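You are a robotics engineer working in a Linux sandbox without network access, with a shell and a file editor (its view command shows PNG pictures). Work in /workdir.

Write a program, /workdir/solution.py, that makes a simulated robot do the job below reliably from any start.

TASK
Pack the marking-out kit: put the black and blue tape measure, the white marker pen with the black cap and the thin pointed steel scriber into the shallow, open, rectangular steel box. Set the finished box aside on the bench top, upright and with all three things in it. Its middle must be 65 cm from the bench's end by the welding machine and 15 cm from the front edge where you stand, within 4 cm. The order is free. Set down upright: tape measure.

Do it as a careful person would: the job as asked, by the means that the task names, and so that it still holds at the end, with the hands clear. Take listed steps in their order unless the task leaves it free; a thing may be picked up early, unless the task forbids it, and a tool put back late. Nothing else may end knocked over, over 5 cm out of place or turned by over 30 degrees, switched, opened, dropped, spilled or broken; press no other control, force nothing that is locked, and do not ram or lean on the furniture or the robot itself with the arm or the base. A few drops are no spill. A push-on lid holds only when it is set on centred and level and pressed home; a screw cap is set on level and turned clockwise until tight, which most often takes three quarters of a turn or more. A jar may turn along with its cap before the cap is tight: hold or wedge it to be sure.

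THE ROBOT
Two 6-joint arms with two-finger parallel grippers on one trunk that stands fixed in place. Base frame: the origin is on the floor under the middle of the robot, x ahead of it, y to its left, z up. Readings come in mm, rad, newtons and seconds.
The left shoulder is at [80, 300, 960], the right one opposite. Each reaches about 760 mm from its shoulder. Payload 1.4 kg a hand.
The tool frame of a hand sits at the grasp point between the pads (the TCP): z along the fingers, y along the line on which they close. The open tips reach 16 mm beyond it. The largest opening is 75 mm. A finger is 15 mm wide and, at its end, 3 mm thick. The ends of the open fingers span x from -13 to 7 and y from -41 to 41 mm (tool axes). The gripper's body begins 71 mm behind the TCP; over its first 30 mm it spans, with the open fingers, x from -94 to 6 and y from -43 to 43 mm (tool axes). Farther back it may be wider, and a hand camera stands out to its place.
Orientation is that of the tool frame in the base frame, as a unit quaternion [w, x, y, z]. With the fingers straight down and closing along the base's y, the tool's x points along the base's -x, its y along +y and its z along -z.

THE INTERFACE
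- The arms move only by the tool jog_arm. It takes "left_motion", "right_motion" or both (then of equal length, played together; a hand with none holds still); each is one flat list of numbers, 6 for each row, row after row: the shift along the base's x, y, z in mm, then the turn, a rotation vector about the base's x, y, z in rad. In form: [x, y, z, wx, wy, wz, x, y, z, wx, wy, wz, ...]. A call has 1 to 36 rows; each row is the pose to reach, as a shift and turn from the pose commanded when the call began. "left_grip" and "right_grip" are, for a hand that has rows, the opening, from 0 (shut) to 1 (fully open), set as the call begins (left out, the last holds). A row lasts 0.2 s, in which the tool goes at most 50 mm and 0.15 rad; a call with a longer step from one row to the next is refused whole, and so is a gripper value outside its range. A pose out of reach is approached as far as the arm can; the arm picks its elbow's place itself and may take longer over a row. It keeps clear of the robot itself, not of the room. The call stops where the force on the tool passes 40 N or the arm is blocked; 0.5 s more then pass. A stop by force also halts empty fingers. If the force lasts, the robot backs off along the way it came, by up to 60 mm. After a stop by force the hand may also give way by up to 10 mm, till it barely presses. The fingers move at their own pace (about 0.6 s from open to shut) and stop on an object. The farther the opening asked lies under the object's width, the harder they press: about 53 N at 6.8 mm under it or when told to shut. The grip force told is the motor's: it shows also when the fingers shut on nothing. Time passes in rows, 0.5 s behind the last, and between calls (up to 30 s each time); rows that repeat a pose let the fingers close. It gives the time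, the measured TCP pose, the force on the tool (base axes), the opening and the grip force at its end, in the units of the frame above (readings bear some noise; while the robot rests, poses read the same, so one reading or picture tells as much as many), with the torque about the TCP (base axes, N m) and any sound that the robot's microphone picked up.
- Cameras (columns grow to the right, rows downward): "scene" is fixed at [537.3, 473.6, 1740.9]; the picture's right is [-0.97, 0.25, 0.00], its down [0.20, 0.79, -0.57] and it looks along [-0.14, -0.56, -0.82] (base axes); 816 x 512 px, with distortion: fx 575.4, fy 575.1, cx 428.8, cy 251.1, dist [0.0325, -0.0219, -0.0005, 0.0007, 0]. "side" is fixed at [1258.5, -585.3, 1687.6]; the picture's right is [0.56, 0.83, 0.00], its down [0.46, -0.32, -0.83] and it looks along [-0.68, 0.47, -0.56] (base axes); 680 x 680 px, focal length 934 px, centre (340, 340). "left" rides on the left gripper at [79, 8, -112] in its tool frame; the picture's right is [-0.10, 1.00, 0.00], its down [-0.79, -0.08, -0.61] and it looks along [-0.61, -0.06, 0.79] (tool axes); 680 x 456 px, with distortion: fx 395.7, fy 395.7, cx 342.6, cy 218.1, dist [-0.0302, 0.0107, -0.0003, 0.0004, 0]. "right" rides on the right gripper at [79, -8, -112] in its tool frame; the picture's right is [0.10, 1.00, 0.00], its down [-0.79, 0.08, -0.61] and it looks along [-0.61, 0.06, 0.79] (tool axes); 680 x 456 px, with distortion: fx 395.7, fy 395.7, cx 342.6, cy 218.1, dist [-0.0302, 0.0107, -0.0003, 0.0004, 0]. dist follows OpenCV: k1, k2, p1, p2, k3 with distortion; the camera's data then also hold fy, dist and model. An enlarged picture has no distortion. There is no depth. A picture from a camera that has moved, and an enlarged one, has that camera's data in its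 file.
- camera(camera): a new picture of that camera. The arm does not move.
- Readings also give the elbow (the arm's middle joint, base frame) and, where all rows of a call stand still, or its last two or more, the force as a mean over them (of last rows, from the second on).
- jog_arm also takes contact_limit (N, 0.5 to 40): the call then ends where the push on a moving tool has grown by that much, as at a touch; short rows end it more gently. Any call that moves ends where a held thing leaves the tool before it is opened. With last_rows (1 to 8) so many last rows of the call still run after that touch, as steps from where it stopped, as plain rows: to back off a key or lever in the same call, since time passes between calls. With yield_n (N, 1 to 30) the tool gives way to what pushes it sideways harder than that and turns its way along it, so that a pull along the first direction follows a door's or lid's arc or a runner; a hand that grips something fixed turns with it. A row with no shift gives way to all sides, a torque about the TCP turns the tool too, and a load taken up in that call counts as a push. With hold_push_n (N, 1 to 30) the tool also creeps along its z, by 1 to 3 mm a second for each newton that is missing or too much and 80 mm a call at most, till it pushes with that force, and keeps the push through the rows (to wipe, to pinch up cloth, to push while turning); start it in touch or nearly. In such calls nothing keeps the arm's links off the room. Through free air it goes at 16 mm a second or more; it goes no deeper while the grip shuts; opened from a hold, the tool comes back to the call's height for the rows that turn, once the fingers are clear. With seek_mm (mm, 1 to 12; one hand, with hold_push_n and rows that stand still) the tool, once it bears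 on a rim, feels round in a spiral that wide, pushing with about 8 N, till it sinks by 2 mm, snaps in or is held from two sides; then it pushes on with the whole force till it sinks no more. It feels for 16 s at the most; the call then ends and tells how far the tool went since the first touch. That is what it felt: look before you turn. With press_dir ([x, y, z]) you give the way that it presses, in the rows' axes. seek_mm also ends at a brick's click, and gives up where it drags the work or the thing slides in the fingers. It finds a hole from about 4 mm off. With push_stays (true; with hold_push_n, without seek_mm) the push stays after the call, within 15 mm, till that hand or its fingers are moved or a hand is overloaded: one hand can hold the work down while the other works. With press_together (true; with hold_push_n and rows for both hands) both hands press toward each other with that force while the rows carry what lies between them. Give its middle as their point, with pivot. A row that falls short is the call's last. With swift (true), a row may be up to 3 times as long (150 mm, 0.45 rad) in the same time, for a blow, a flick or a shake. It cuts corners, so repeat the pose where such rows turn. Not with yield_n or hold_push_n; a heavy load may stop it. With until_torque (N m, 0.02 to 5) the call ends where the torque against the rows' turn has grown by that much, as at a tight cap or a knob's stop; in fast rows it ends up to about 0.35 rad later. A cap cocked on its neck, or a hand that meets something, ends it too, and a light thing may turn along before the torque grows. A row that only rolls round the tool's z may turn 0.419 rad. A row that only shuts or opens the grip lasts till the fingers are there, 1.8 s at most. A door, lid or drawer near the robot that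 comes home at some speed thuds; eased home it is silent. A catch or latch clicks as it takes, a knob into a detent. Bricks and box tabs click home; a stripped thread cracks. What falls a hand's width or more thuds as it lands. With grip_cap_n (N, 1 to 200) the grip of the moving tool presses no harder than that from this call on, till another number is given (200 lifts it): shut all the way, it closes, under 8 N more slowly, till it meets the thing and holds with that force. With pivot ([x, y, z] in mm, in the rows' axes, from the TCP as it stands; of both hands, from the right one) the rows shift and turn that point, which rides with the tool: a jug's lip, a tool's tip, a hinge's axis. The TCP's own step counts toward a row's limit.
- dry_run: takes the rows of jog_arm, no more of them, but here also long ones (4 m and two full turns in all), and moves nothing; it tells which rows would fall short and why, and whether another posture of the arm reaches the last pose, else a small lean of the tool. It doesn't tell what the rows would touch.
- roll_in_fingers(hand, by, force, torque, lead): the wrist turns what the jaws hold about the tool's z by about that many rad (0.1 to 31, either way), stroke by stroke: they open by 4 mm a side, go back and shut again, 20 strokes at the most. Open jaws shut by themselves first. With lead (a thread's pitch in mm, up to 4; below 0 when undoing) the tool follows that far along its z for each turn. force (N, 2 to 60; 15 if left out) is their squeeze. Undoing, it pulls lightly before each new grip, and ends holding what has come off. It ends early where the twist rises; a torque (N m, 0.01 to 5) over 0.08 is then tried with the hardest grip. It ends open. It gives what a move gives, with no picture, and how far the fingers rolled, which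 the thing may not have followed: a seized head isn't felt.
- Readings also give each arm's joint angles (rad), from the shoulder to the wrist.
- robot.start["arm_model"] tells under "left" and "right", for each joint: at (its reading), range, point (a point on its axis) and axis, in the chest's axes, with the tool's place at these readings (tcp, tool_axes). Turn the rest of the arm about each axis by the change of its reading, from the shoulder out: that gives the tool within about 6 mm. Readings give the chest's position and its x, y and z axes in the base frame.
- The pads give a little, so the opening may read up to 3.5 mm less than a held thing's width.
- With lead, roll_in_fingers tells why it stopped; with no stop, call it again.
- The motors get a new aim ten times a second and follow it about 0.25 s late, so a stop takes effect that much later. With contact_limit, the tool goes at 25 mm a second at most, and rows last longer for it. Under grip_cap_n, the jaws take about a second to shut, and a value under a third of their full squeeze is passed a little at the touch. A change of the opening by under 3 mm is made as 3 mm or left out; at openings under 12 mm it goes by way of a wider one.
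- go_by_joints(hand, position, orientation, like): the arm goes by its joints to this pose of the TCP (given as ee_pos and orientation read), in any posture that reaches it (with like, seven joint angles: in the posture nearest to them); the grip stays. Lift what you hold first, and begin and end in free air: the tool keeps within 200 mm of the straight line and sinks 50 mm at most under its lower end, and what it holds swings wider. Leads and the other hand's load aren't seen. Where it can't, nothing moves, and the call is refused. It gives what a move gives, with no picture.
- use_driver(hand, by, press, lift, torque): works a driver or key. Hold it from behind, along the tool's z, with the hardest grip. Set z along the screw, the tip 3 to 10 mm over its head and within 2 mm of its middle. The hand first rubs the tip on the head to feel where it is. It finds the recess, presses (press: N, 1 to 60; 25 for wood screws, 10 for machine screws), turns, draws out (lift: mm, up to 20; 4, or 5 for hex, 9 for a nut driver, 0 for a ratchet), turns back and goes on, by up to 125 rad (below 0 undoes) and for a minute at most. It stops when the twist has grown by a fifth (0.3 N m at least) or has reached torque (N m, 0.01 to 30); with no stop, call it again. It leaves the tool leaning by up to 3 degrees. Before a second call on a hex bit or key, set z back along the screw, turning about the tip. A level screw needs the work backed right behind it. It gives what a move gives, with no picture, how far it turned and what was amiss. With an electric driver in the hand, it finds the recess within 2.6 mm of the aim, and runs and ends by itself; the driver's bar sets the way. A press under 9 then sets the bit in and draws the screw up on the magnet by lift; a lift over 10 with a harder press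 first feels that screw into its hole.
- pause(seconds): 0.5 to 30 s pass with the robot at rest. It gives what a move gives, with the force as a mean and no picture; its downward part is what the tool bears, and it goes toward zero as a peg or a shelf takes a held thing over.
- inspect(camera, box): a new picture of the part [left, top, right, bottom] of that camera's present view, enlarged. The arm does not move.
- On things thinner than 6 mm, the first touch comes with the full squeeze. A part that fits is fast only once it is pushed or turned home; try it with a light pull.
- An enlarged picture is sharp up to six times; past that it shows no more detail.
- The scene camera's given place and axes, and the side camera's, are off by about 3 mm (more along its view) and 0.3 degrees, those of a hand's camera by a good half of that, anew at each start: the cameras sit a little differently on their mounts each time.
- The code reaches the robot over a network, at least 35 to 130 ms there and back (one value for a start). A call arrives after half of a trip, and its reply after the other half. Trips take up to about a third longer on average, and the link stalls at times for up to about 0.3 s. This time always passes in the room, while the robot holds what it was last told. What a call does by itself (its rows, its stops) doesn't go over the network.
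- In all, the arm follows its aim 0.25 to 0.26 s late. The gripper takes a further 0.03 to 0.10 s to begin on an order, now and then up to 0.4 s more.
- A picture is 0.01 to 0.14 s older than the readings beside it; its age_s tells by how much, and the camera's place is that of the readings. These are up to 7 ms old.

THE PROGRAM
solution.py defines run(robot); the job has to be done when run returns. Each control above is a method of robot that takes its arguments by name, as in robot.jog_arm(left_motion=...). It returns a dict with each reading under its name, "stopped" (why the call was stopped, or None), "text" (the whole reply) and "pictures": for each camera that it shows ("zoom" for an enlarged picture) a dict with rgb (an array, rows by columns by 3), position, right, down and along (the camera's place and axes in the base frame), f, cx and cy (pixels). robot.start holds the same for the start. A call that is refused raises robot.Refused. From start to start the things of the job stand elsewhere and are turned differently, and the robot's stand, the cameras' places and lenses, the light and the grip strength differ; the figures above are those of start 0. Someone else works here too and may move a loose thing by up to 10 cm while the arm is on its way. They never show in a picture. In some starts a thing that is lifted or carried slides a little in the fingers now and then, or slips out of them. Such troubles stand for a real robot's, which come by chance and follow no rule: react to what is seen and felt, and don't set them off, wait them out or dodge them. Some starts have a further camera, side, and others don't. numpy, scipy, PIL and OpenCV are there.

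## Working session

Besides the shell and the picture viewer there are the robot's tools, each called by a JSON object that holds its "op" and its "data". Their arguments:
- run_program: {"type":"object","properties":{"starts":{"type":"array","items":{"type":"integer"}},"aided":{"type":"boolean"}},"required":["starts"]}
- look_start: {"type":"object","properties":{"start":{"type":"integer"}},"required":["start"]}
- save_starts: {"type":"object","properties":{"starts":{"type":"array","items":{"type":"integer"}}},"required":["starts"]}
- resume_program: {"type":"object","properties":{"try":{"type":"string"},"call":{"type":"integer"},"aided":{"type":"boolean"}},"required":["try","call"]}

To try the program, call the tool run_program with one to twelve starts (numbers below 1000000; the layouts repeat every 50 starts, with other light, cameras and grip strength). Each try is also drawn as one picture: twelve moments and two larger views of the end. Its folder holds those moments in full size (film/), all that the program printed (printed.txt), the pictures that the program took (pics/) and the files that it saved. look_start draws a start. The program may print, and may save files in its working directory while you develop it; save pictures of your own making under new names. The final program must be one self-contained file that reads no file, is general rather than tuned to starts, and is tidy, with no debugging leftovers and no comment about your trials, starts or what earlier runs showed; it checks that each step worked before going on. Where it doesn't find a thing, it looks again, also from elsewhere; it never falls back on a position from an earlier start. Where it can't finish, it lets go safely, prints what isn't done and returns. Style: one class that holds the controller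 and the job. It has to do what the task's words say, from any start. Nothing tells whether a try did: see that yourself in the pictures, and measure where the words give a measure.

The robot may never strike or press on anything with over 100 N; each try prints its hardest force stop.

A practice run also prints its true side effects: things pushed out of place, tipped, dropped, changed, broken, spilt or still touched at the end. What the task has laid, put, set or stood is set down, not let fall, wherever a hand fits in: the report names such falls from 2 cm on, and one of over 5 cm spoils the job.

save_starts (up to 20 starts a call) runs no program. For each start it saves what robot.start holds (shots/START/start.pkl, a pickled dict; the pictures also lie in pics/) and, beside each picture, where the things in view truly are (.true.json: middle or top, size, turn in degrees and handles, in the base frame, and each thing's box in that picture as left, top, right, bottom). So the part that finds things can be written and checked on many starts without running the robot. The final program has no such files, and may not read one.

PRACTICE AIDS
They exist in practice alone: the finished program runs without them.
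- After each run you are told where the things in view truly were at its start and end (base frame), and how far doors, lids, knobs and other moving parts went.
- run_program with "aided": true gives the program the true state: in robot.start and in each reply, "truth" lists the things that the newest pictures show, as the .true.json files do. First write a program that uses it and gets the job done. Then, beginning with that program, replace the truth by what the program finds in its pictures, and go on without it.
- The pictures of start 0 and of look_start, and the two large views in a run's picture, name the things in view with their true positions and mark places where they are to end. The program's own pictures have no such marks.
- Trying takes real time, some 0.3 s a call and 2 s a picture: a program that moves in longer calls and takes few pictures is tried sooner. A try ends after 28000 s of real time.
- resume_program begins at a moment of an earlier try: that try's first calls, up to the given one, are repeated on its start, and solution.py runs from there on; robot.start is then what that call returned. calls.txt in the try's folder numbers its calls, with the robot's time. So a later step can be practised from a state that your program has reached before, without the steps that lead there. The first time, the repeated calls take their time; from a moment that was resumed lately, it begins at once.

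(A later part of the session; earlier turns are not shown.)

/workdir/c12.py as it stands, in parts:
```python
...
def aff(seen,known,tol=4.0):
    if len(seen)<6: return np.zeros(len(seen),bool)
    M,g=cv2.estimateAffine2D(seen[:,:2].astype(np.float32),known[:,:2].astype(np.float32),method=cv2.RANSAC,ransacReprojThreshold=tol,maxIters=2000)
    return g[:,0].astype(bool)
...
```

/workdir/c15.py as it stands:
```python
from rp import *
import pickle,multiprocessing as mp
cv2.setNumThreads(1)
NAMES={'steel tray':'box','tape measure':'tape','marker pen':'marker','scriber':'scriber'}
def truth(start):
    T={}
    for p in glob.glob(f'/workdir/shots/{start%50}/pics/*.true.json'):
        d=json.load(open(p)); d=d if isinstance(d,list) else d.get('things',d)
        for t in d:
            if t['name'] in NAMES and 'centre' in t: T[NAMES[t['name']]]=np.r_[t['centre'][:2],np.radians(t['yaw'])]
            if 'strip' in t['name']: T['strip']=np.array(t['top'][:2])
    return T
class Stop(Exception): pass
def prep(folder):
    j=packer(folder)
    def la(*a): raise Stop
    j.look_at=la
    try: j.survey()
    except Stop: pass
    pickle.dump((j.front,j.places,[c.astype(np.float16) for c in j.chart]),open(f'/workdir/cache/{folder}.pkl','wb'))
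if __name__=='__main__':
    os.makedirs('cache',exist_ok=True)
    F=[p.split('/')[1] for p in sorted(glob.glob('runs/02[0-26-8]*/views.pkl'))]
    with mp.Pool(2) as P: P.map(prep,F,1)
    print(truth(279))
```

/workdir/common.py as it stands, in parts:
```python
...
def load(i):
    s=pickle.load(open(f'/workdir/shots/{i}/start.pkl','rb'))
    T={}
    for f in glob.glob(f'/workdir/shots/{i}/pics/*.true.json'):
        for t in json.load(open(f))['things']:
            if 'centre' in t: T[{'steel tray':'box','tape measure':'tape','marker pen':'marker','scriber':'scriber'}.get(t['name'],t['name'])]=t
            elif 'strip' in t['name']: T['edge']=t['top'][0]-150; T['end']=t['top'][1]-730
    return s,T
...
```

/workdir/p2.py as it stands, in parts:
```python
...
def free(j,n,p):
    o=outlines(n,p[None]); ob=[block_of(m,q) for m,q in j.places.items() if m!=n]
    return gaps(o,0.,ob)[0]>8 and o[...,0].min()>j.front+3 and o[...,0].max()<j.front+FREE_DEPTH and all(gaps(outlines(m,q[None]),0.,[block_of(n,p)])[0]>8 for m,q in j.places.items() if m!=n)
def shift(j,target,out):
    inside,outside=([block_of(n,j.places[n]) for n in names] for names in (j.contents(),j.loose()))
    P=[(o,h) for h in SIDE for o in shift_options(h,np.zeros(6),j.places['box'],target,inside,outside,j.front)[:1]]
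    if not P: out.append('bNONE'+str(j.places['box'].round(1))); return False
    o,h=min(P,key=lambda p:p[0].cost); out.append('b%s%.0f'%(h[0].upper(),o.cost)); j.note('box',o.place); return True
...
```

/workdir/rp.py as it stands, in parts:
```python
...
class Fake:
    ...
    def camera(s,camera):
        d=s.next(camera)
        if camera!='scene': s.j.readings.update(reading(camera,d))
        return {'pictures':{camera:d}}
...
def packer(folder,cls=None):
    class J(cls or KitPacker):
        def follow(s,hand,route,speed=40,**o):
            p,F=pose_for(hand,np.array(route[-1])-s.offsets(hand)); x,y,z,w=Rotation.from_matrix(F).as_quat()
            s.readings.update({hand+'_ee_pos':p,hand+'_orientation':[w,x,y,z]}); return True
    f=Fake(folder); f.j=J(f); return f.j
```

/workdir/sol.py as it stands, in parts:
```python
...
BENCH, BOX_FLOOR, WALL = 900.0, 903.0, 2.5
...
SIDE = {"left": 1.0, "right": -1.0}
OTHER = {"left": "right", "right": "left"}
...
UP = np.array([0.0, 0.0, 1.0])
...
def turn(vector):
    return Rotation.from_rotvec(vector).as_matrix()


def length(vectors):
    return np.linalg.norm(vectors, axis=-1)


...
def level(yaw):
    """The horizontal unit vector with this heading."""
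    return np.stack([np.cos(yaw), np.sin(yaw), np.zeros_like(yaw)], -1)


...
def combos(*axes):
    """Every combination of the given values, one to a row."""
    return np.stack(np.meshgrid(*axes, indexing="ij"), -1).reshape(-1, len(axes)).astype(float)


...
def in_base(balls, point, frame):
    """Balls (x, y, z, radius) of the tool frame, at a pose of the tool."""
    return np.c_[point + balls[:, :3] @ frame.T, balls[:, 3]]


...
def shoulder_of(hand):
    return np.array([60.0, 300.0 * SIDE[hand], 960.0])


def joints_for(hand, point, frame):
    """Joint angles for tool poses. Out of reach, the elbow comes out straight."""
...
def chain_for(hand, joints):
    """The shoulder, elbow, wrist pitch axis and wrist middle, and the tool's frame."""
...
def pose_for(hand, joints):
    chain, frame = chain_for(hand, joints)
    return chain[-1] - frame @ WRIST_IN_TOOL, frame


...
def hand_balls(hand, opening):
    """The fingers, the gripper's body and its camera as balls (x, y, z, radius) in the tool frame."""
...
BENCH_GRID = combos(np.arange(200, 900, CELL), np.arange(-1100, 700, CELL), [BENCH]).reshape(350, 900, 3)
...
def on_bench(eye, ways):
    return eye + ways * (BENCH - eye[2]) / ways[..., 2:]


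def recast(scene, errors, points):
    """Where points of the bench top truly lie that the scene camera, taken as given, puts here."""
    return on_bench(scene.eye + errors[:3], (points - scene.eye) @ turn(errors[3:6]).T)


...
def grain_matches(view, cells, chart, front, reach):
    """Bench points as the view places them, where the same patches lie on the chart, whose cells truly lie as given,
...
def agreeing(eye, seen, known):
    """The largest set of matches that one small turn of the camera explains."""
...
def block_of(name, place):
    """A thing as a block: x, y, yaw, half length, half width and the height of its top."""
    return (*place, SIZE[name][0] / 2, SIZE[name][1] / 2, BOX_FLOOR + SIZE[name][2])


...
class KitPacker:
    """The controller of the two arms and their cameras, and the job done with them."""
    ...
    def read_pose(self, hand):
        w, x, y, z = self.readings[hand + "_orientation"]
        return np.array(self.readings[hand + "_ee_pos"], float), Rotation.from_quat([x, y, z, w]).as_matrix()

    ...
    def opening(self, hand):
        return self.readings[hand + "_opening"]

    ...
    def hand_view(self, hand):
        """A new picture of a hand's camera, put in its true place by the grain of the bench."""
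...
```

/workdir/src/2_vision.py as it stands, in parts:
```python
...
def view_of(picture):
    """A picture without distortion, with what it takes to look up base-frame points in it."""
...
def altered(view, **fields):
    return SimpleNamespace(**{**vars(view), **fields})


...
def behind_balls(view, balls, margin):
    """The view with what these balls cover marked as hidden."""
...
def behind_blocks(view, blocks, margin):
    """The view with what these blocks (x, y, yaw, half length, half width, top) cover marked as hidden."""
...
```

```bash
cd /workdir; cat > c17.py <<'EOF'
import pickle,numpy as np,sys
from sol import *
R=pickle.load(open(sys.argv[1] if len(sys.argv)>1 else 'c13.pkl','rb'))
def fit(o,base,gain,rot=0,sag=0):
    # params: scene(6), per arm: dq(6), base shift(3), gain(6), base rot(3), sag(3)
    data={}
    for hand in SIDE:
        ok=[r for r in o[hand] if r[6]<1.3]
        if ok: data[hand]=(np.array([r[0] for r in ok]),np.array([r[2] for r in ok]))
    def res(x):
        out=[x[:3]/3,x[3:6]/0.005]
        for k,(hand,(Q,E)) in enumerate(data.items()):
            d=x[6+21*k:27+21*k]; m=np.array([79,8*SIDE[hand],-112.])
            def cam(q): p,F=pose_for(hand,q); return p+F@m,F
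            c0,F0=cam(Q); dq=d[:6]+d[9:15]*(Q-[0,.4,1.2,1.1,0,0])
            ch=chain_for(hand,Q)[0]; r=length((ch-ch[0])[...,:2]); r=np.vstack([r,length((c0-ch[0])[:,:2])])
            dq[:,1]+=d[18]*(r[4]-400)/100; dq[:,2]+=d[19]*(r[4]-r[1]-300)/100; dq[:,3]+=d[20]*(r[4]-r[2]-100)/100
            c,F=cam(Q+dq); c=(c-shoulder_of(hand))@turn(d[15:18]).T+shoulder_of(hand)+d[6:9]; F=turn(d[15:18])@F
            c=c+x[:3]*[1,1,0]+np.cross([0,0,x[5]],c-[500,0,0])+(c-[500,0,900])*x[2]/900
            out+=[((c-c0)-E[:,:3]).ravel()/2,(Rotation.from_matrix(F@F0.transpose(0,2,1)).as_rotvec()-E[:,3:]+[0,0,x[5]]).ravel()/0.006]
            out+=[d[:6]/0.1,d[6:9]/(base or 1e-2),d[9:15]/(gain or 1e-5),d[15:18]/(rot or 1e-5),d[18:]/(sag or 1e-5)]
        return np.concatenate(out)
    f=least_squares(res,np.zeros(6+21*len(data)),x_scale='jac',max_nfev=15)
    n=sum(6*len(v[0]) for v in data.values())
    return 2*f.cost/n,f.x,data
if __name__=='__main__':
  for kw in ((0,0),(20,0),(0,0.02),(0,0,0.02),(0,0,0,0.02),(20,0.02),(20,0,0,0.02)):
    r=[fit(o,*kw) for f,o in R[::2]]
    print(kw,np.percentile([x[0] for x in r],[25,50,75,90]).round(2))
    X=np.array([x[1][6+21*k:27+21*k] for x in r for k in range(len(x[2]))]); X[:,:6]*=57.3; X[:,9:]*=57.3
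    print('    mean',X.mean(0).round(1).tolist()); print('    sd  ',X.std(0).round(1).tolist())
EOF
OMP_NUM_THREADS=1 timeout 570 python3 c17.py
```

```text
(0, 0) [ 2.06  3.6   5.94 10.87]
    mean [0.1, 0.5, -0.5, 1.2, 0.3, 0.0, 0.0, -0.0, 0.0, 0.0, 0.0, -0.0, -0.0, -0.0, 0.0, 0.0, -0.0, 0.0, 0.0, -0.0, -0.0]
    sd   [0.9, 1.8, 2.6, 2.7, 1.3, 2.1, 0.0, 0.0, 0.0, 0.0, 0.0, 0.0, 0.0, 0.0, 0.0, 0.0, 0.0, 0.0, 0.0, 0.0, 0.0]
(20, 0) [ 1.53  2.84  4.86 10.26]
    mean [-0.1, 0.5, 0.2, 0.5, 0.3, -0.0, 0.5, -1.2, 3.6, -0.0, 0.0, -0.0, -0.0, -0.0, 0.0, 0.0, -0.0, -0.0, 0.0, -0.0, -0.0]
    sd   [1.0, 1.8, 4.2, 4.0, 1.4, 2.3, 13.7, 8.4, 14.4, 0.0, 0.0, 0.0, 0.0, 0.0, 0.0, 0.0, 0.0, 0.0, 0.0, 0.0, 0.0]
(0, 0.02) [ 1.54  2.81  4.75 10.06]
    mean [-0.0, 0.6, -0.6, 1.2, 0.3, 0.0, 0.0, -0.0, 0.0, -0.2, 0.2, 0.0, -0.0, -0.2, 0.1, 0.0, -0.0, -0.0, 0.0, -0.0, -0.0]
    sd   [0.8, 2.1, 3.0, 2.8, 1.3, 2.1, 0.0, 0.0, 0.0, 1.0, 1.1, 0.7, 0.8, 1.1, 0.3, 0.0, 0.0, 0.0, 0.0, 0.0, 0.0]
(0, 0, 0.02) [ 1.72  3.03  4.64 10.23]
    mean [-0.1, 0.5, -0.2, 1.1, 0.4, -0.0, 0.0, -0.0, 0.0, -0.0, 0.0, -0.0, -0.0, -0.0, 0.0, 0.0, -0.2, -0.0, 0.0, -0.0, -0.0]
    sd   [0.8, 2.1, 2.5, 2.8, 1.4, 2.1, 0.0, 0.0, 0.0, 0.0, 0.0, 0.0, 0.0, 0.0, 0.0, 0.7, 1.5, 0.0, 0.0, 0.0, 0.0]
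(0, 0, 0, 0.02) [ 1.98  3.42  5.67 10.77]
    mean [0.1, 0.5, -0.6, 1.1, 0.3, 0.0, 0.0, -0.0, 0.0, 0.0, 0.0, -0.0, 0.0, -0.0, 0.0, 0.0, -0.0, 0.0, 0.1, -0.2, -0.2]
    sd   [0.9, 2.0, 2.8, 2.7, 1.3, 2.0, 0.0, 0.0, 0.0, 0.0, 0.0, 0.0, 0.0, 0.0, 0.0, 0.0, 0.0, 0.0, 0.6, 0.6, 0.9]
(20, 0.02) [1.24 2.24 4.28 8.99]
    mean [-0.1, 0.6, 0.1, 0.4, 0.3, -0.1, -0.3, -0.9, 4.3, -0.2, 0.2, 0.0, -0.0, -0.2, 0.1, 0.0, -0.0, -0.0, 0.0, -0.0, -0.0]
    sd   [1.0, 2.4, 5.3, 4.4, 1.3, 2.3, 13.8, 8.7, 15.2, 0.6, 0.9, 0.9, 0.8, 1.1, 0.3, 0.0, 0.0, 0.0, 0.0, 0.0, 0.0]
(20, 0, 0, 0.02) [1.47 2.58 4.55 9.44]
    mean [-0.1, 0.4, 0.2, 0.5, 0.3, -0.0, 1.0, -1.1, 3.3, 0.0, 0.0, -0.0, 0.0, -0.0, 0.0, -0.0, -0.0, -0.0, 0.1, -0.2, -0.1]
    sd   [1.1, 2.3, 5.2, 4.1, 1.4, 2.3, 14.0, 9.0, 15.5, 0.0, 0.0, 0.0, 0.0, 0.0, 0.0, 0.0, 0.0, 0.0, 0.6, 0.8, 1.0]
```

```bash
cd /workdir; cat > c18.py <<'EOF'
from c15 import *
from c12 import aff
def one(folder):
    j=packer(folder); f=j.robot; T=truth(int(folder.split('start')[1]))
    j.front,j.places,ch=pickle.load(open(f'cache/{folder}.pkl','rb')); j.chart=[c.astype(np.float32) for c in ch]
    j.places={k:v for k,v in T.items() if k!='strip'}
    out=[]; c0=j.calibrate
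    for x in [x for x in f.files if x.endswith(('left.json','right.json'))][:34]:
        hand='left' if 'left' in x else 'right'; got=[]
        j.follow(OTHER[hand],[j.parked[OTHER[hand]]])
        j.calibrate=lambda sh,w:(got.append(sh),c0(sh,w))[1]
        v1=j.hand_view(hand); v0=got[0](np.zeros(18))
        def sh(e): return altered(v0,eye=v0.eye+e[:3],axes=v0.axes@turn(e[3:]).T)
        e=np.r_[v1.eye-v0.eye,Rotation.from_matrix(v1.axes.T@v0.axes).as_rotvec()]
        cover=[block_of(n,p) for n,p in j.places.items()]
        for reach in (30,14,14):
            v=behind_blocks(sh(e),cover,6)
            seen,known,sought=grain_matches(v,BENCH_GRID,j.chart,j.front,reach)
            g=aff(seen,known,4 if reach>14 else 2.5)
            if g.sum()<25: break
            rays=(seen[g]-v.eye)@v.axes.T
            def res(e):
                v=sh(e); return np.r_[(on_bench(v.eye,rays@v.axes)-known[g])[:,:2].ravel(),e[:3]/15]
            fit=least_squares(res,e,x_scale=[3]*3+[.01]*3); e=fit.x
        else:
            if g.sum()>0.35*sought:
                p,F=j.read_pose(hand)
                out.append((hand,int(x.split('/')[-1][:3]),joints_for(hand,p,F),(v0.eye-p)@F,rays@(v0.axes@F),known[g],fit.fun[:-3].std()))
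    return folder,SimpleNamespace(eye=j.scene.eye,axes=j.scene.axes),out
if __name__=='__main__':
    F=[os.path.basename(p)[:-4] for p in sorted(glob.glob('cache/02[678]*.pkl'))]
    with mp.Pool(2) as P: R=P.map(one,F,1)
    pickle.dump(R,open('c18.pkl','wb')); print([len(r[2]) for r in R])
EOF
time OMP_NUM_THREADS=1 timeout 570 python3 c18.py
```

```text
[14, 18, 26, 18, 14, 19, 18, 20, 21, 21, 26, 16, 22, 22, 17, 24, 16, 23, 18, 22, 21, 23, 16, 22, 20, 19, 15, 21, 19, 25, 19, 15, 15, 25, 14, 16]
real	3m41.504s
user	6m57.452s
sys	0m9.400s
```

```bash
cd /workdir; cat > c19.py <<'EOF'
import pickle,numpy as np,sys,multiprocessing as mp
from sol import *
R=pickle.load(open('c18.pkl','rb'))
Q0=np.array([0,.4,1.2,1.1,0,0])
NP=6+3+6+3+6+6+6   # dq, base shift, gain, base rot, sag, mount, play
def torques(hand,Q):
    ch,F=chain_for(hand,Q); out=level(Q[:,0]); com=ch[3]+F@np.array([10.,0,60])
    lever=lambda a:((com-a)*out).sum(1)
    pitch=Q[:,1:4].sum(1); swax=np.cos(pitch)[:,None]*out-np.sin(pitch)[:,None]*UP
    tq=np.cross(com-ch[3],-UP)
    return np.c_[0*pitch,lever(ch[0])/400,lever(ch[1])/300,lever(ch[2])/100,(tq*swax).sum(1)/60,(tq*F[...,2]).sum(1)/10]
def cams(hand,Q,d,M):
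    t=torques(hand,Q)
    dq=d[:6]+d[9:15]*(Q-Q0)+d[18:24]*t+d[30:36]*np.tanh(t*8)
    p,F=pose_for(hand,Q+dq); Rb=turn(d[15:18])
    c=p+np.einsum('nij,nj->ni',F,M+d[24:27]); F=F@turn(d[27:30])
    return (c-shoulder_of(hand))@Rb.T+shoulder_of(hand)+d[6:9],Rb@F
def fit(run,base=0,gain=0,rot=0,sag=0,mount=0,play=0,mm=1.5):
    f,scene,V=run; D={}
    for hand in SIDE:
        v=[x for x in V if x[0]==hand and x[6]<1.3]
        if len(v)>1:
            sel=[np.linspace(0,len(x[4])-1,24).astype(int) for x in v]
            D[hand]=(np.array([x[2] for x in v]),np.array([x[3] for x in v]),np.array([x[4][s] for x,s in zip(v,sel)]),np.array([x[5][s] for x,s in zip(v,sel)]),[x[1] for x in v])
    sig=np.r_[[.1]*6,[base]*3,[gain]*6,[rot]*3,[sag]*6,[mm*(mount>0)]*3,[mount]*3,[play]*6]; free=sig>0; n=free.sum()
    def parts(x):
        P=np.zeros((len(D),NP)); P[:,free]=x[6:].reshape(len(D),n)*sig[free]; e=np.r_[scene.axes.T@(x[:3]*(3,3,6)),x[3:6]*0.005]; out=[]
        for d,(hand,(Q,M,rays,known,_)) in zip(P,D.items()):
            c,F=cams(hand,Q,d,M); w=rays@F.transpose(0,2,1)
            out.append((c[:,None]+w*(BENCH-c[:,None,2:])/w[...,2:]-recast(scene,e,known))[...,:2])
        return P,e,out
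    res=lambda x:np.r_[np.concatenate([o.ravel() for o in parts(x)[2]])/4,x]
    r=least_squares(res,np.zeros(6+n*len(D)),max_nfev=10); P,e,out=parts(r.x)
    return np.concatenate([o.ravel() for o in out]).std(),P,e,out,D
def job(a): return fit(R[a[0]],**a[1])[:3]
if __name__=='__main__':
  np.set_printoptions(suppress=True,linewidth=200)
  for kw in map(eval,sys.argv[1:]):
    with mp.Pool(2) as Pl: r=Pl.map(job,[(k,kw) for k in range(len(R))])
    print(kw,np.percentile([x[0] for x in r],[10,50,75,90,100]).round(2),'scene sd',(np.array([x[2] for x in r]).std(0)*[1,1,1,57,57,57]).round(1))
    X=np.vstack([x[1] for x in r]); sc=np.full(NP,57.3); sc[6:9]=1; sc[24:27]=1; X=X*sc; u=X.std(0)>0
    print('    mean',X.mean(0)[u].round(1)); print('    sd  ',X.std(0)[u].round(1),flush=True)
EOF
time OMP_NUM_THREADS=1 timeout 570 python3 c19.py "{}" "dict(base=20)" "dict(gain=.02)" "dict(rot=.02)" "dict(sag=.02)" "dict(mount=.003)" "dict(mount=.05,mm=15)" "dict(play=.01)" "dict(base=20,gain=.02,rot=.02,sag=.02,mount=.003,play=.01)"
```

```text
{} [1.59 1.93 2.17 2.41 3.79] scene sd [9.3 8.5 6.8 0.3 0.5 0.9]
    mean [ 0.1  0.6 -1.   1.5  0.2 -0. ]
    sd   [1.1 1.  1.5 2.4 1.4 2.4]
{'base': 20} [1.27 1.65 1.82 2.17 3.52] scene sd [3.4 3.7 8.3 0.3 0.4 0. ]
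    mean [ 0.   0.7  0.7 -0.2  0.1 -0.1 -2.5 -0.6  8.8]
    sd   [ 0.5  0.9  2.   3.1  1.4  2.4 11.5  8.6 10. ]
{'gain': 0.02} [1.12 1.34 1.55 1.69 2.93] scene sd [5.2 3.9 5.  0.3 0.3 0.4]
    mean [ 0.  -0.3  0.3  1.2  0.2 -0.1 -0.1  0.3 -0.3 -0.4 -0.8  0. ]
    sd   [0.6 1.9 2.7 2.7 1.4 2.4 0.8 0.9 0.8 0.9 0.6 0.1]
{'rot': 0.02} [1.46 1.69 1.89 2.22 3.23] scene sd [7.6 7.2 5.6 0.3 0.4 0.8]
    mean [ 0.   1.  -0.7  1.1  0.2 -0.   0.  -0.6  0. ]
    sd   [1.  2.  1.7 2.3 1.4 2.3 0.6 1.4 0. ]
{'sag': 0.02} [1.14 1.45 1.63 1.74 3.24] scene sd [6.2 4.8 5.5 0.3 0.4 0.7]
    mean [ 0.1 -1.   0.2  1.2  0.2 -0.1  0.   0.8 -0.1  0.3 -0.6 -0. ]
    sd   [0.9 1.7 1.9 2.4 1.4 2.4 0.  0.9 1.  0.8 0.5 0.6]
{'mount': 0.003} [1.11 1.36 1.53 1.72 3.27] scene sd [6.9 6.5 6.1 0.3 0.4 0.7]
    mean [ 0.   0.4 -0.3  1.2  0.2 -0.1  0.1  0.1 -2.2  0.  -0.1 -0. ]
    sd   [0.9 1.1 1.6 2.5 1.3 2.4 1.6 1.  1.6 0.1 0.1 0. ]
{'mount': 0.05, 'mm': 15} [1.08 1.33 1.48 1.69 3.22] scene sd [6.4 6.3 6.1 0.3 0.3 0.7]
    mean [ 0.   0.4 -0.1  1.1  0.2 -0.1  0.4  0.2 -3.6  0.1 -0.1 -0. ]
    sd   [0.8 1.2 1.7 2.5 1.3 2.  4.6 2.  4.3 0.3 0.6 0.4]
{'play': 0.01} [1.29 1.66 1.84 2.12 3.39] scene sd [8.2 6.3 6.3 0.3 0.4 0.8]
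    mean [ 0.   0.4 -0.7  1.5  0.1 -0.1 -0.   0.  -0.   0.2 -0.3  0. ]
    sd   [0.9 1.  1.4 2.4 1.4 2.4 0.  0.  0.  0.4 0.3 0.2]
{'base': 20, 'gain': 0.02, 'rot': 0.02, 'sag': 0.02, 'mount': 0.003, 'play': 0.01} [0.89 0.97 1.05 1.16 2.15] scene sd [0.8 0.8 1.6 0.2 0.2 0. ]
    mean [-0.1 -0.1  0.5  0.7  0.2 -0.2  3.1 -0.2  0.2 -0.2  0.3 -0.1 -0.2 -0.2 -0.  -0.  -0.5 -0.  -0.   0.2  0.1  0.2 -0.1 -0.  -0.1  0.1 -0.3  0.   0.  -0.   0.  -0.   0.   0.  -0.2 -0. ]
    sd   [ 0.4  0.9  1.2  2.   1.3  2.4 10.2  4.2  4.1  0.3  0.4  0.3  0.3  0.4  0.2  0.3  0.5  0.   0.   0.3  0.3  0.5  0.4  0.4  0.9  1.   0.8  0.1  0.1  0.   0.   0.   0.   0.1  0.2  0.3]
real	0m28.048s
user	0m50.979s
sys	0m0.235s
```

```bash
cd /workdir; OMP_NUM_THREADS=1 timeout 570 python3 c19.py "dict(base=20,mount=.003)" "dict(base=20,mount=.003,sag=.01)" "dict(base=20,mount=.003,play=.01)" "dict(base=20,mount=.003,gain=.01)" "dict(mount=.003,gain=.02)"; cat > c20.py <<'EOF'
from c19 import *
np.set_printoptions(suppress=True,linewidth=200,precision=1)
with mp.Pool(2) as Pl: r=Pl.map(job,[(k,dict(base=20,mount=.003,sag=.005)) for k in range(len(R))])
X=np.vstack([x[1] for x in r if len(x[1])==2]); H=['left','right']*(len(X)//2)
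print(np.corrcoef(X[:,:9].T).round(1))
best=[]
for q in combos(np.arange(-.6,.61,.2),np.arange(0,1.1,.2),np.arange(.6,2.2,.25),np.arange(0.4,1.6,.25),[0],[0]):
    S=[]
    for d,h in zip(X,H):
        qq=q*[-SIDE[h],1,1,1,1,1]; S.append(pose_for(h,qq+d[:6]+d[18:24]*torques(h,qq[None])[0])[0]+d[6:9]-pose_for(h,qq)[0])
    best.append((np.std(S,0),q,pose_for('right',q)[0],np.mean(S,0)))
for b in sorted(best,key=lambda b:length(b[0]))[:6]: print(*b)
EOF
OMP_NUM_THREADS=1 python3 c20.py
```

```text
{'base': 20, 'mount': 0.003} [1.02 1.24 1.35 1.49 3.02] scene sd [1.8 1.7 4.1 0.3 0.3 0. ]
    mean [ 0.   0.4  0.1  0.6  0.2 -0.1  0.7 -0.3  2.4  0.3  0.1 -2.1  0.  -0.1 -0. ]
    sd   [ 0.5  0.8  1.7  2.7  1.3  2.4 10.4  6.3  7.6  1.5  1.   1.6  0.1  0.1  0. ]
{'base': 20, 'mount': 0.003, 'sag': 0.01} [0.97 1.11 1.24 1.37 2.84] scene sd [1.3 1.4 3.4 0.3 0.2 0. ]
    mean [ 0.  -0.4  0.1  0.9  0.2 -0.1  2.6 -0.2  0.6 -0.   0.4  0.1  0.2 -0.4 -0.   0.1  0.1 -0.8  0.  -0.  -0. ]
    sd   [ 0.5  0.7  1.8  2.6  1.3  2.4 10.3  5.7  7.7  0.   0.3  0.3  0.4  0.3  0.3  1.2  1.   1.   0.1  0.1  0. ]
{'base': 20, 'mount': 0.003, 'play': 0.01} [0.99 1.17 1.27 1.42 2.97] scene sd [1.6 1.5 3.7 0.3 0.3 0. ]
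    mean [ 0.   0.4 -0.1  0.8  0.2 -0.2  1.3 -0.3  2.5  0.6  0.1 -1.   0.   0.  -0.  -0.   0.  -0.   0.1 -0.2 -0. ]
    sd   [ 0.5  0.8  1.7  2.7  1.3  2.4 10.5  6.4  8.1  1.3  1.   1.2  0.1  0.1  0.   0.   0.   0.   0.3  0.2  0.2]
{'base': 20, 'mount': 0.003, 'gain': 0.01} [0.94 1.07 1.21 1.36 2.73] scene sd [1.  1.2 2.6 0.3 0.2 0. ]
    mean [-0.  -0.1  0.4  0.8  0.2 -0.2  2.6 -0.2  1.  -0.1  0.3 -0.1 -0.3 -0.4  0.  -0.2  0.1 -0.9  0.  -0.  -0. ]
    sd   [ 0.5  0.8  2.3  2.5  1.3  2.4 10.7  6.   7.4  0.3  0.3  0.2  0.4  0.3  0.1  1.2  0.9  1.   0.1  0.1  0. ]
{'mount': 0.003, 'gain': 0.02} [0.95 1.14 1.26 1.44 2.76] scene sd [4.7 3.4 3.8 0.3 0.3 0.4]
    mean [-0.  -0.3  0.6  0.9  0.2 -0.1 -0.2  0.3 -0.3 -0.5 -0.6  0.  -0.4  0.1 -0.6  0.  -0.  -0. ]
    sd   [0.6 1.8 2.5 2.6 1.3 2.4 0.7 0.8 0.8 0.6 0.4 0.1 1.2 0.9 0.9 0.1 0.1 0. ]
[[ 1.  -0.1 -0.1 -0.1 -0.7  0.2 -0.1 -0.1 -0.2]
 [-0.1  1.  -0.5  0.3  0.1  0.2 -0.  -0.1  0. ]
 [-0.1 -0.5  1.  -0.4 -0.  -0.2  0.1  0.1  0.8]
 [-0.1  0.3 -0.4  1.   0.   0.1  0.8 -0.1 -0.5]
 [-0.7  0.1 -0.   0.   1.  -0.2 -0.  -0.2 -0. ]
 [ 0.2  0.2 -0.2  0.1 -0.2  1.   0.  -0.3 -0. ]
 [-0.1 -0.   0.1  0.8 -0.   0.   1.  -0.1 -0.1]
 [-0.1 -0.1  0.1 -0.1 -0.2 -0.3 -0.1  1.   0.1]
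 [-0.2  0.   0.8 -0.5 -0.  -0.  -0.1  0.1  1. ]]
[4.3 5.3 2.2] [-0.2  0.6  1.1  1.4  0.   0. ] [ 438.1 -376.6  963.9] [-1.9  0.2  0.7]
[4.1 5.4 2.2] [0.  0.6 1.1 1.4 0.  0. ] [ 445.7 -300.   963.9] [-2.1  0.3  0.7]
[4.4 5.2 2.2] [-0.2  0.4  1.4  1.4  0.   0. ] [ 382.  -365.3  978.6] [-1.8  0.2  1.2]
[4.2 5.4 2.2] [0.  0.4 1.4 1.4 0.  0. ] [ 388.5 -300.   978.6] [-2.   0.2  1.2]
[4.1 5.5 2.4] [0.  0.8 0.8 1.4 0.  0. ] [ 496.5 -300.   941. ] [-2.2  0.3  0.2]
[4.3 5.4 2.4] [-0.2  0.8  0.8  1.4  0.   0. ] [ 487.8 -386.7  941. ] [-2.   0.2  0.2]
```

```bash
cd /workdir; cat > c21.py <<'EOF'
from c15 import *
from c12 import aff
import c16
def make(tip=4,jt=(.02,.02,.035,.05,.03,.045),base=20,wf=1.0,affine=0,drift=0.002,bd=0.0,mount=0,sag=0,ref=(0,.6,1.1,1.35,0,0),passes=((0.12,0.25,0.36))):
    N=12; PART={'left':slice(6,6+N),'right':slice(6+N,6+2*N)}; NN=6+2*N; ref=np.array(ref)
    def true_pose(hand,d,q):
        dq=d[:6].copy()
        if sag:
            from c19 import torques
            dq+=(torques(hand,q[None])[0]-torques(hand,ref[None])[0])*np.radians([0,.4,.1,.2,-.4,0])*sag
        p,F=pose_for(hand,q+dq); return p+d[6:9],F
    def doubt(scene):
        def surprise(errors):
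            out=[scene.axes @ errors[:3] / (3, 3, 6), errors[3:6] / 0.005]
            for hand,part in PART.items():
                d=errors[part]; out+=[d[:6]/jt,d[6:9]/base,d[9:]/(mount or .01),(true_pose(hand,d,ref)[0]-pose_for(hand,ref)[0])/tip]
            return np.concatenate(out)
        slopes = np.array([surprise(1e-4 * nudge) / 1e-4 for nudge in np.eye(NN)])
        return np.linalg.inv(slopes @ slopes.T)
    DR=np.diag([0.0] * 6 + ([drift ** 2] * 6+[bd**2]*3+[0]*3)*2)
    class K(KitPacker):
        def __init__(s,r): KitPacker.__init__(s,r); s.errors=np.zeros(NN); s.doubt=doubt(s.scene); s.stat=[]
        def offsets(s,hand): return np.zeros(6)
        def hand_view(self, hand):
            view = view_of(self.robot.camera(camera=hand)["pictures"][hand])
            point, frame = self.read_pose(hand)
            read = joints_for(hand, point, frame)
            mnt, axes = (view.eye - point) @ frame, view.axes @ frame
            view = behind_balls(view, in_base(hand_balls(hand, self.opening(hand))[:-4], point, frame), 2.5)
            def shifted(errors):
                d=errors[PART[hand]]; point, frame = true_pose(hand,d,read)
                return altered(view, eye=point + frame @ (mnt+d[9:]), axes=axes @ frame.T)
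            self.calibrated[hand] += self.calibrated[hand] > 1 and self.calibrate(shifted, 24) or self.calibrate(shifted, 56)
            return shifted(self.errors)
        def calibrate(self, shifted, widest):
            firmness, errors = np.linalg.cholesky(np.linalg.inv(self.doubt + DR)).T, self.errors
            cover = [block_of(name, place) for name, place in self.places.items()]
            for n,(reach, share) in enumerate(zip((widest,14,14),passes)):
                view = behind_blocks(shifted(errors), cover, 6)
                seen, known, sought = grain_matches(view, recast(self.scene, errors, BENCH_GRID), self.chart, self.front, reach)
                good = aff(seen,known,affine) if affine else agreeing(view.eye, seen, recast(self.scene, errors, known))
                if good.sum() < max(12, share * sought): return False
                if n==0: first=length(seen[good]-recast(self.scene,errors,known[good])).mean()
                rays, weight = (seen[good] - view.eye) @ view.axes.T, wf / np.sqrt(max(36.0, 2.0 * good.sum()))
                def surprise(errors):
                    view = shifted(errors)
                    misses = on_bench(view.eye, rays @ view.axes) - recast(self.scene, errors, known[good])
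                    return np.r_[weight * misses[:, :2].ravel(), firmness @ (errors - self.errors)]
                fit = least_squares(surprise, errors, x_scale=np.sqrt(np.diag(self.doubt+DR)),max_nfev=6)
                errors = fit.x
            self.errors, self.doubt = errors, np.linalg.inv(fit.jac.T @ fit.jac)
            self.stat.append((first,good.sum()/sought,fit.fun[:-NN].std()/weight))
            return True
    return K
c16.make=make
if __name__=='__main__':
    F=[os.path.basename(p)[:-4] for p in sorted(glob.glob('cache/*.pkl'))][int(os.environ.get('A',0))::int(os.environ.get('S',1))]
    for kw in map(eval,sys.argv[1:]):
        with mp.Pool(2) as P: R=P.map(c16.one,[(f,kw) for f in F],1)
        E=np.array([r[1:4] for r in R]); pc=lambda x:np.nanpercentile(np.abs(x),[50,90,100]).round().astype(int).tolist()
        print(kw,len(R),'end',np.nanmean(E[:,0]).round(1),pc(E[:,0]),'pure',np.nanmean(E[:,1]).round(1),pc(E[:,1]),'box',np.nanpercentile(E[:,2],[50,90,100]).round(1),'stat',np.mean([r[4] for r in R],0).round(2),'cal',sum(r[5] for r in R),flush=True)
        print('    ',[(r[0][9:],int(r[1])) for r in sorted(R,key=lambda r:-abs(np.nan_to_num(r[1])))[:7]],flush=True)
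EOF
time OMP_NUM_THREADS=1 timeout 575 python3 c21.py "{}" "dict(mount=1.5,sag=1)"
```

```text
{} 72 end -3.5 [4, 10, 15] pure -2.8 [4, 11, 15] box [2.7 4.7 6.4] stat [4.93 0.77 1.96] cal 1052
     [('264', -15), ('279', -15), ('229', -12), ('265', -11), ('259', -10), ('281', -10), ('237', -9)]
{'mount': 1.5, 'sag': 1} 72 end -1.4 [3, 8, 13] pure -1.6 [3, 9, 14] box [2.6 4.5 6.9] stat [4.28 0.77 1.95] cal 1056
     [('264', -13), ('279', -13), ('229', -12), ('276', 11), ('259', -9), ('230', 8), ('237', -8)]
real	7m33.954s
user	14m32.394s
sys	0m16.633s
```

```bash
cd /workdir; python3 - <<'EOF'
import pickle,numpy as np
from sol import *
np.set_printoptions(suppress=True,linewidth=200,precision=3)
for s in (29,16,24,37,0,33):
    st=pickle.load(open(f'shots/{s}/start.pkl','rb'))
    for h in ('right',):
        w,x,y,z=st[h+'_orientation']; F=Rotation.from_quat([x,y,z,w]).as_matrix()
        q=np.array(st[h+'_joint angles']); m=st['arm_model'][h]
        print(s,h,np.array(st[h+'_ee_pos']),joints_for(h,np.array(st[h+'_ee_pos']),F),q,st[h+'_elbow'],st['chest position'])
        if s in(29,0): print(str(m)[:900])
EOF
```

```text
29 right [ 288.2 -571.7  886.6] [-0.781  0.47   1.615  1.048 -0.006 -0.789] [-0.78   0.469  0.     1.616  1.045  1.576 -0.789] [159.2, -397.9, 1195.1] [-0.0, -0.1, 959.9]
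{'at': [-0.78086, 0.46949, 0.0, 1.6167, 1.04615, 1.57656, -0.78871], 'range': [[-2.58309, 3.01942], [-1.53589, 2.05949], [0.0, 0.0], [0.03491, 3.05433], [-1.53589, 1.53589], [0.03491, 3.10669], [-2.05949, 2.05949]], 'point': [[60.0, -300.0, -40.9], [74.2, -314.1, 0.0], [74.2, -314.1, 0.0], [159.1, -398.1, 235.4], [331.5, -569.0, 166.9], [360.0, -597.3, 93.3], [332.1, -569.9, 57.6]], 'axis': [[0.0, 0.0, 1.0], [0.7039, 0.7103, 0.0], [0.0, 0.0, 0.0], [0.7039, 0.7103, 0.0], [0.7039, 0.7103, 0.0], [-0.7103, 0.7039, -0.0093], [0.0026, -0.0107, -0.9999]], 'slides': [False, False, False, False, False, False, False], 'tcp': [288.4, -571.6, -73.5], 'tool_axes': [[-1.0, -0.0079, -0.0025], [-0.0079, 0.9999, -0.0107], [0.0026, -0.0107, -0.9999]]}
16 right [ 397.6 -301.2  884.4] [-0.005  0.468  1.628  1.044  0.004 -0.005] [-0.005  0.468  0.     1.628  1.044  1.567 -0.005] [199.0, -301.1, 1196.0] [-0.0, 0.1, 959.9]
24 right [ 302.6 -302.6  884.3] [-0.005  0.14   2.067  0.946 -0.008 -0.003] [-0.005  0.14   0.     2.066  0.948  1.578 -0.003] [117.0, -299.9, 1221.0] [0.0, 0.0, 959.9]
37 right [ 238.4 -464.5 1034.6] [-0.631  0.023  1.583  1.52  -0.011 -0.627] [-0.632  0.023  0.     1.583  1.52   1.581 -0.628] [81.2, -314.8, 1223.9] [0.0, -0.0, 959.9]
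0 right [ 305.9 -300.7  884.5] [ 0.003  0.138  2.065  0.936 -0.008 -0.005] [ 0.003  0.138  0.     2.066  0.935  1.578 -0.003] [116.0, -300.1, 1221.1] [-0.1, 0.2, 960.1]
{'at': [0.00349, 0.13806, 0.0, 2.06647, 0.93515, 1.5783, -0.00419], 'range': [[-2.58309, 3.01942], [-1.53589, 2.05949], [0.0, 0.0], [0.03491, 3.05433], [-1.53589, 1.53589], [0.03491, 3.10669], [-2.05949, 2.05949]], 'point': [[60.0, -300.0, -40.9], [80.0, -299.9, 0.0], [80.0, -299.9, 0.0], [116.3, -299.8, 261.5], [349.3, -298.9, 164.8], [388.9, -298.8, 90.8], [349.5, -299.2, 55.5]], 'axis': [[0.0, 0.0, 1.0], [-0.0036, 1.0, 0.0], [0.0, 0.0, 0.0], [-0.0036, 1.0, 0.0], [-0.0036, 1.0, 0.0], [-1.0, -0.0036, -0.002], [0.002, -0.0074, -1.0]], 'slides': [False, False, False, False, False, False, False], 'tcp': [305.8, -300.6, -75.6], 'tool_axes': [[-1.0, -0.0078, -0.0019], [-0.0078, 0.9999, -0.0075], [0.002, -0.0074, -1.0]]}
33 right [ 398.2 -300.   885.6] [ 0.003  0.465  1.626  1.044 -0.006 -0.003] [ 0.003  0.464  0.     1.628  1.042  1.578 -0.003] [198.1, -299.9, 1195.7] [-0.0, 0.1, 960.0]
```

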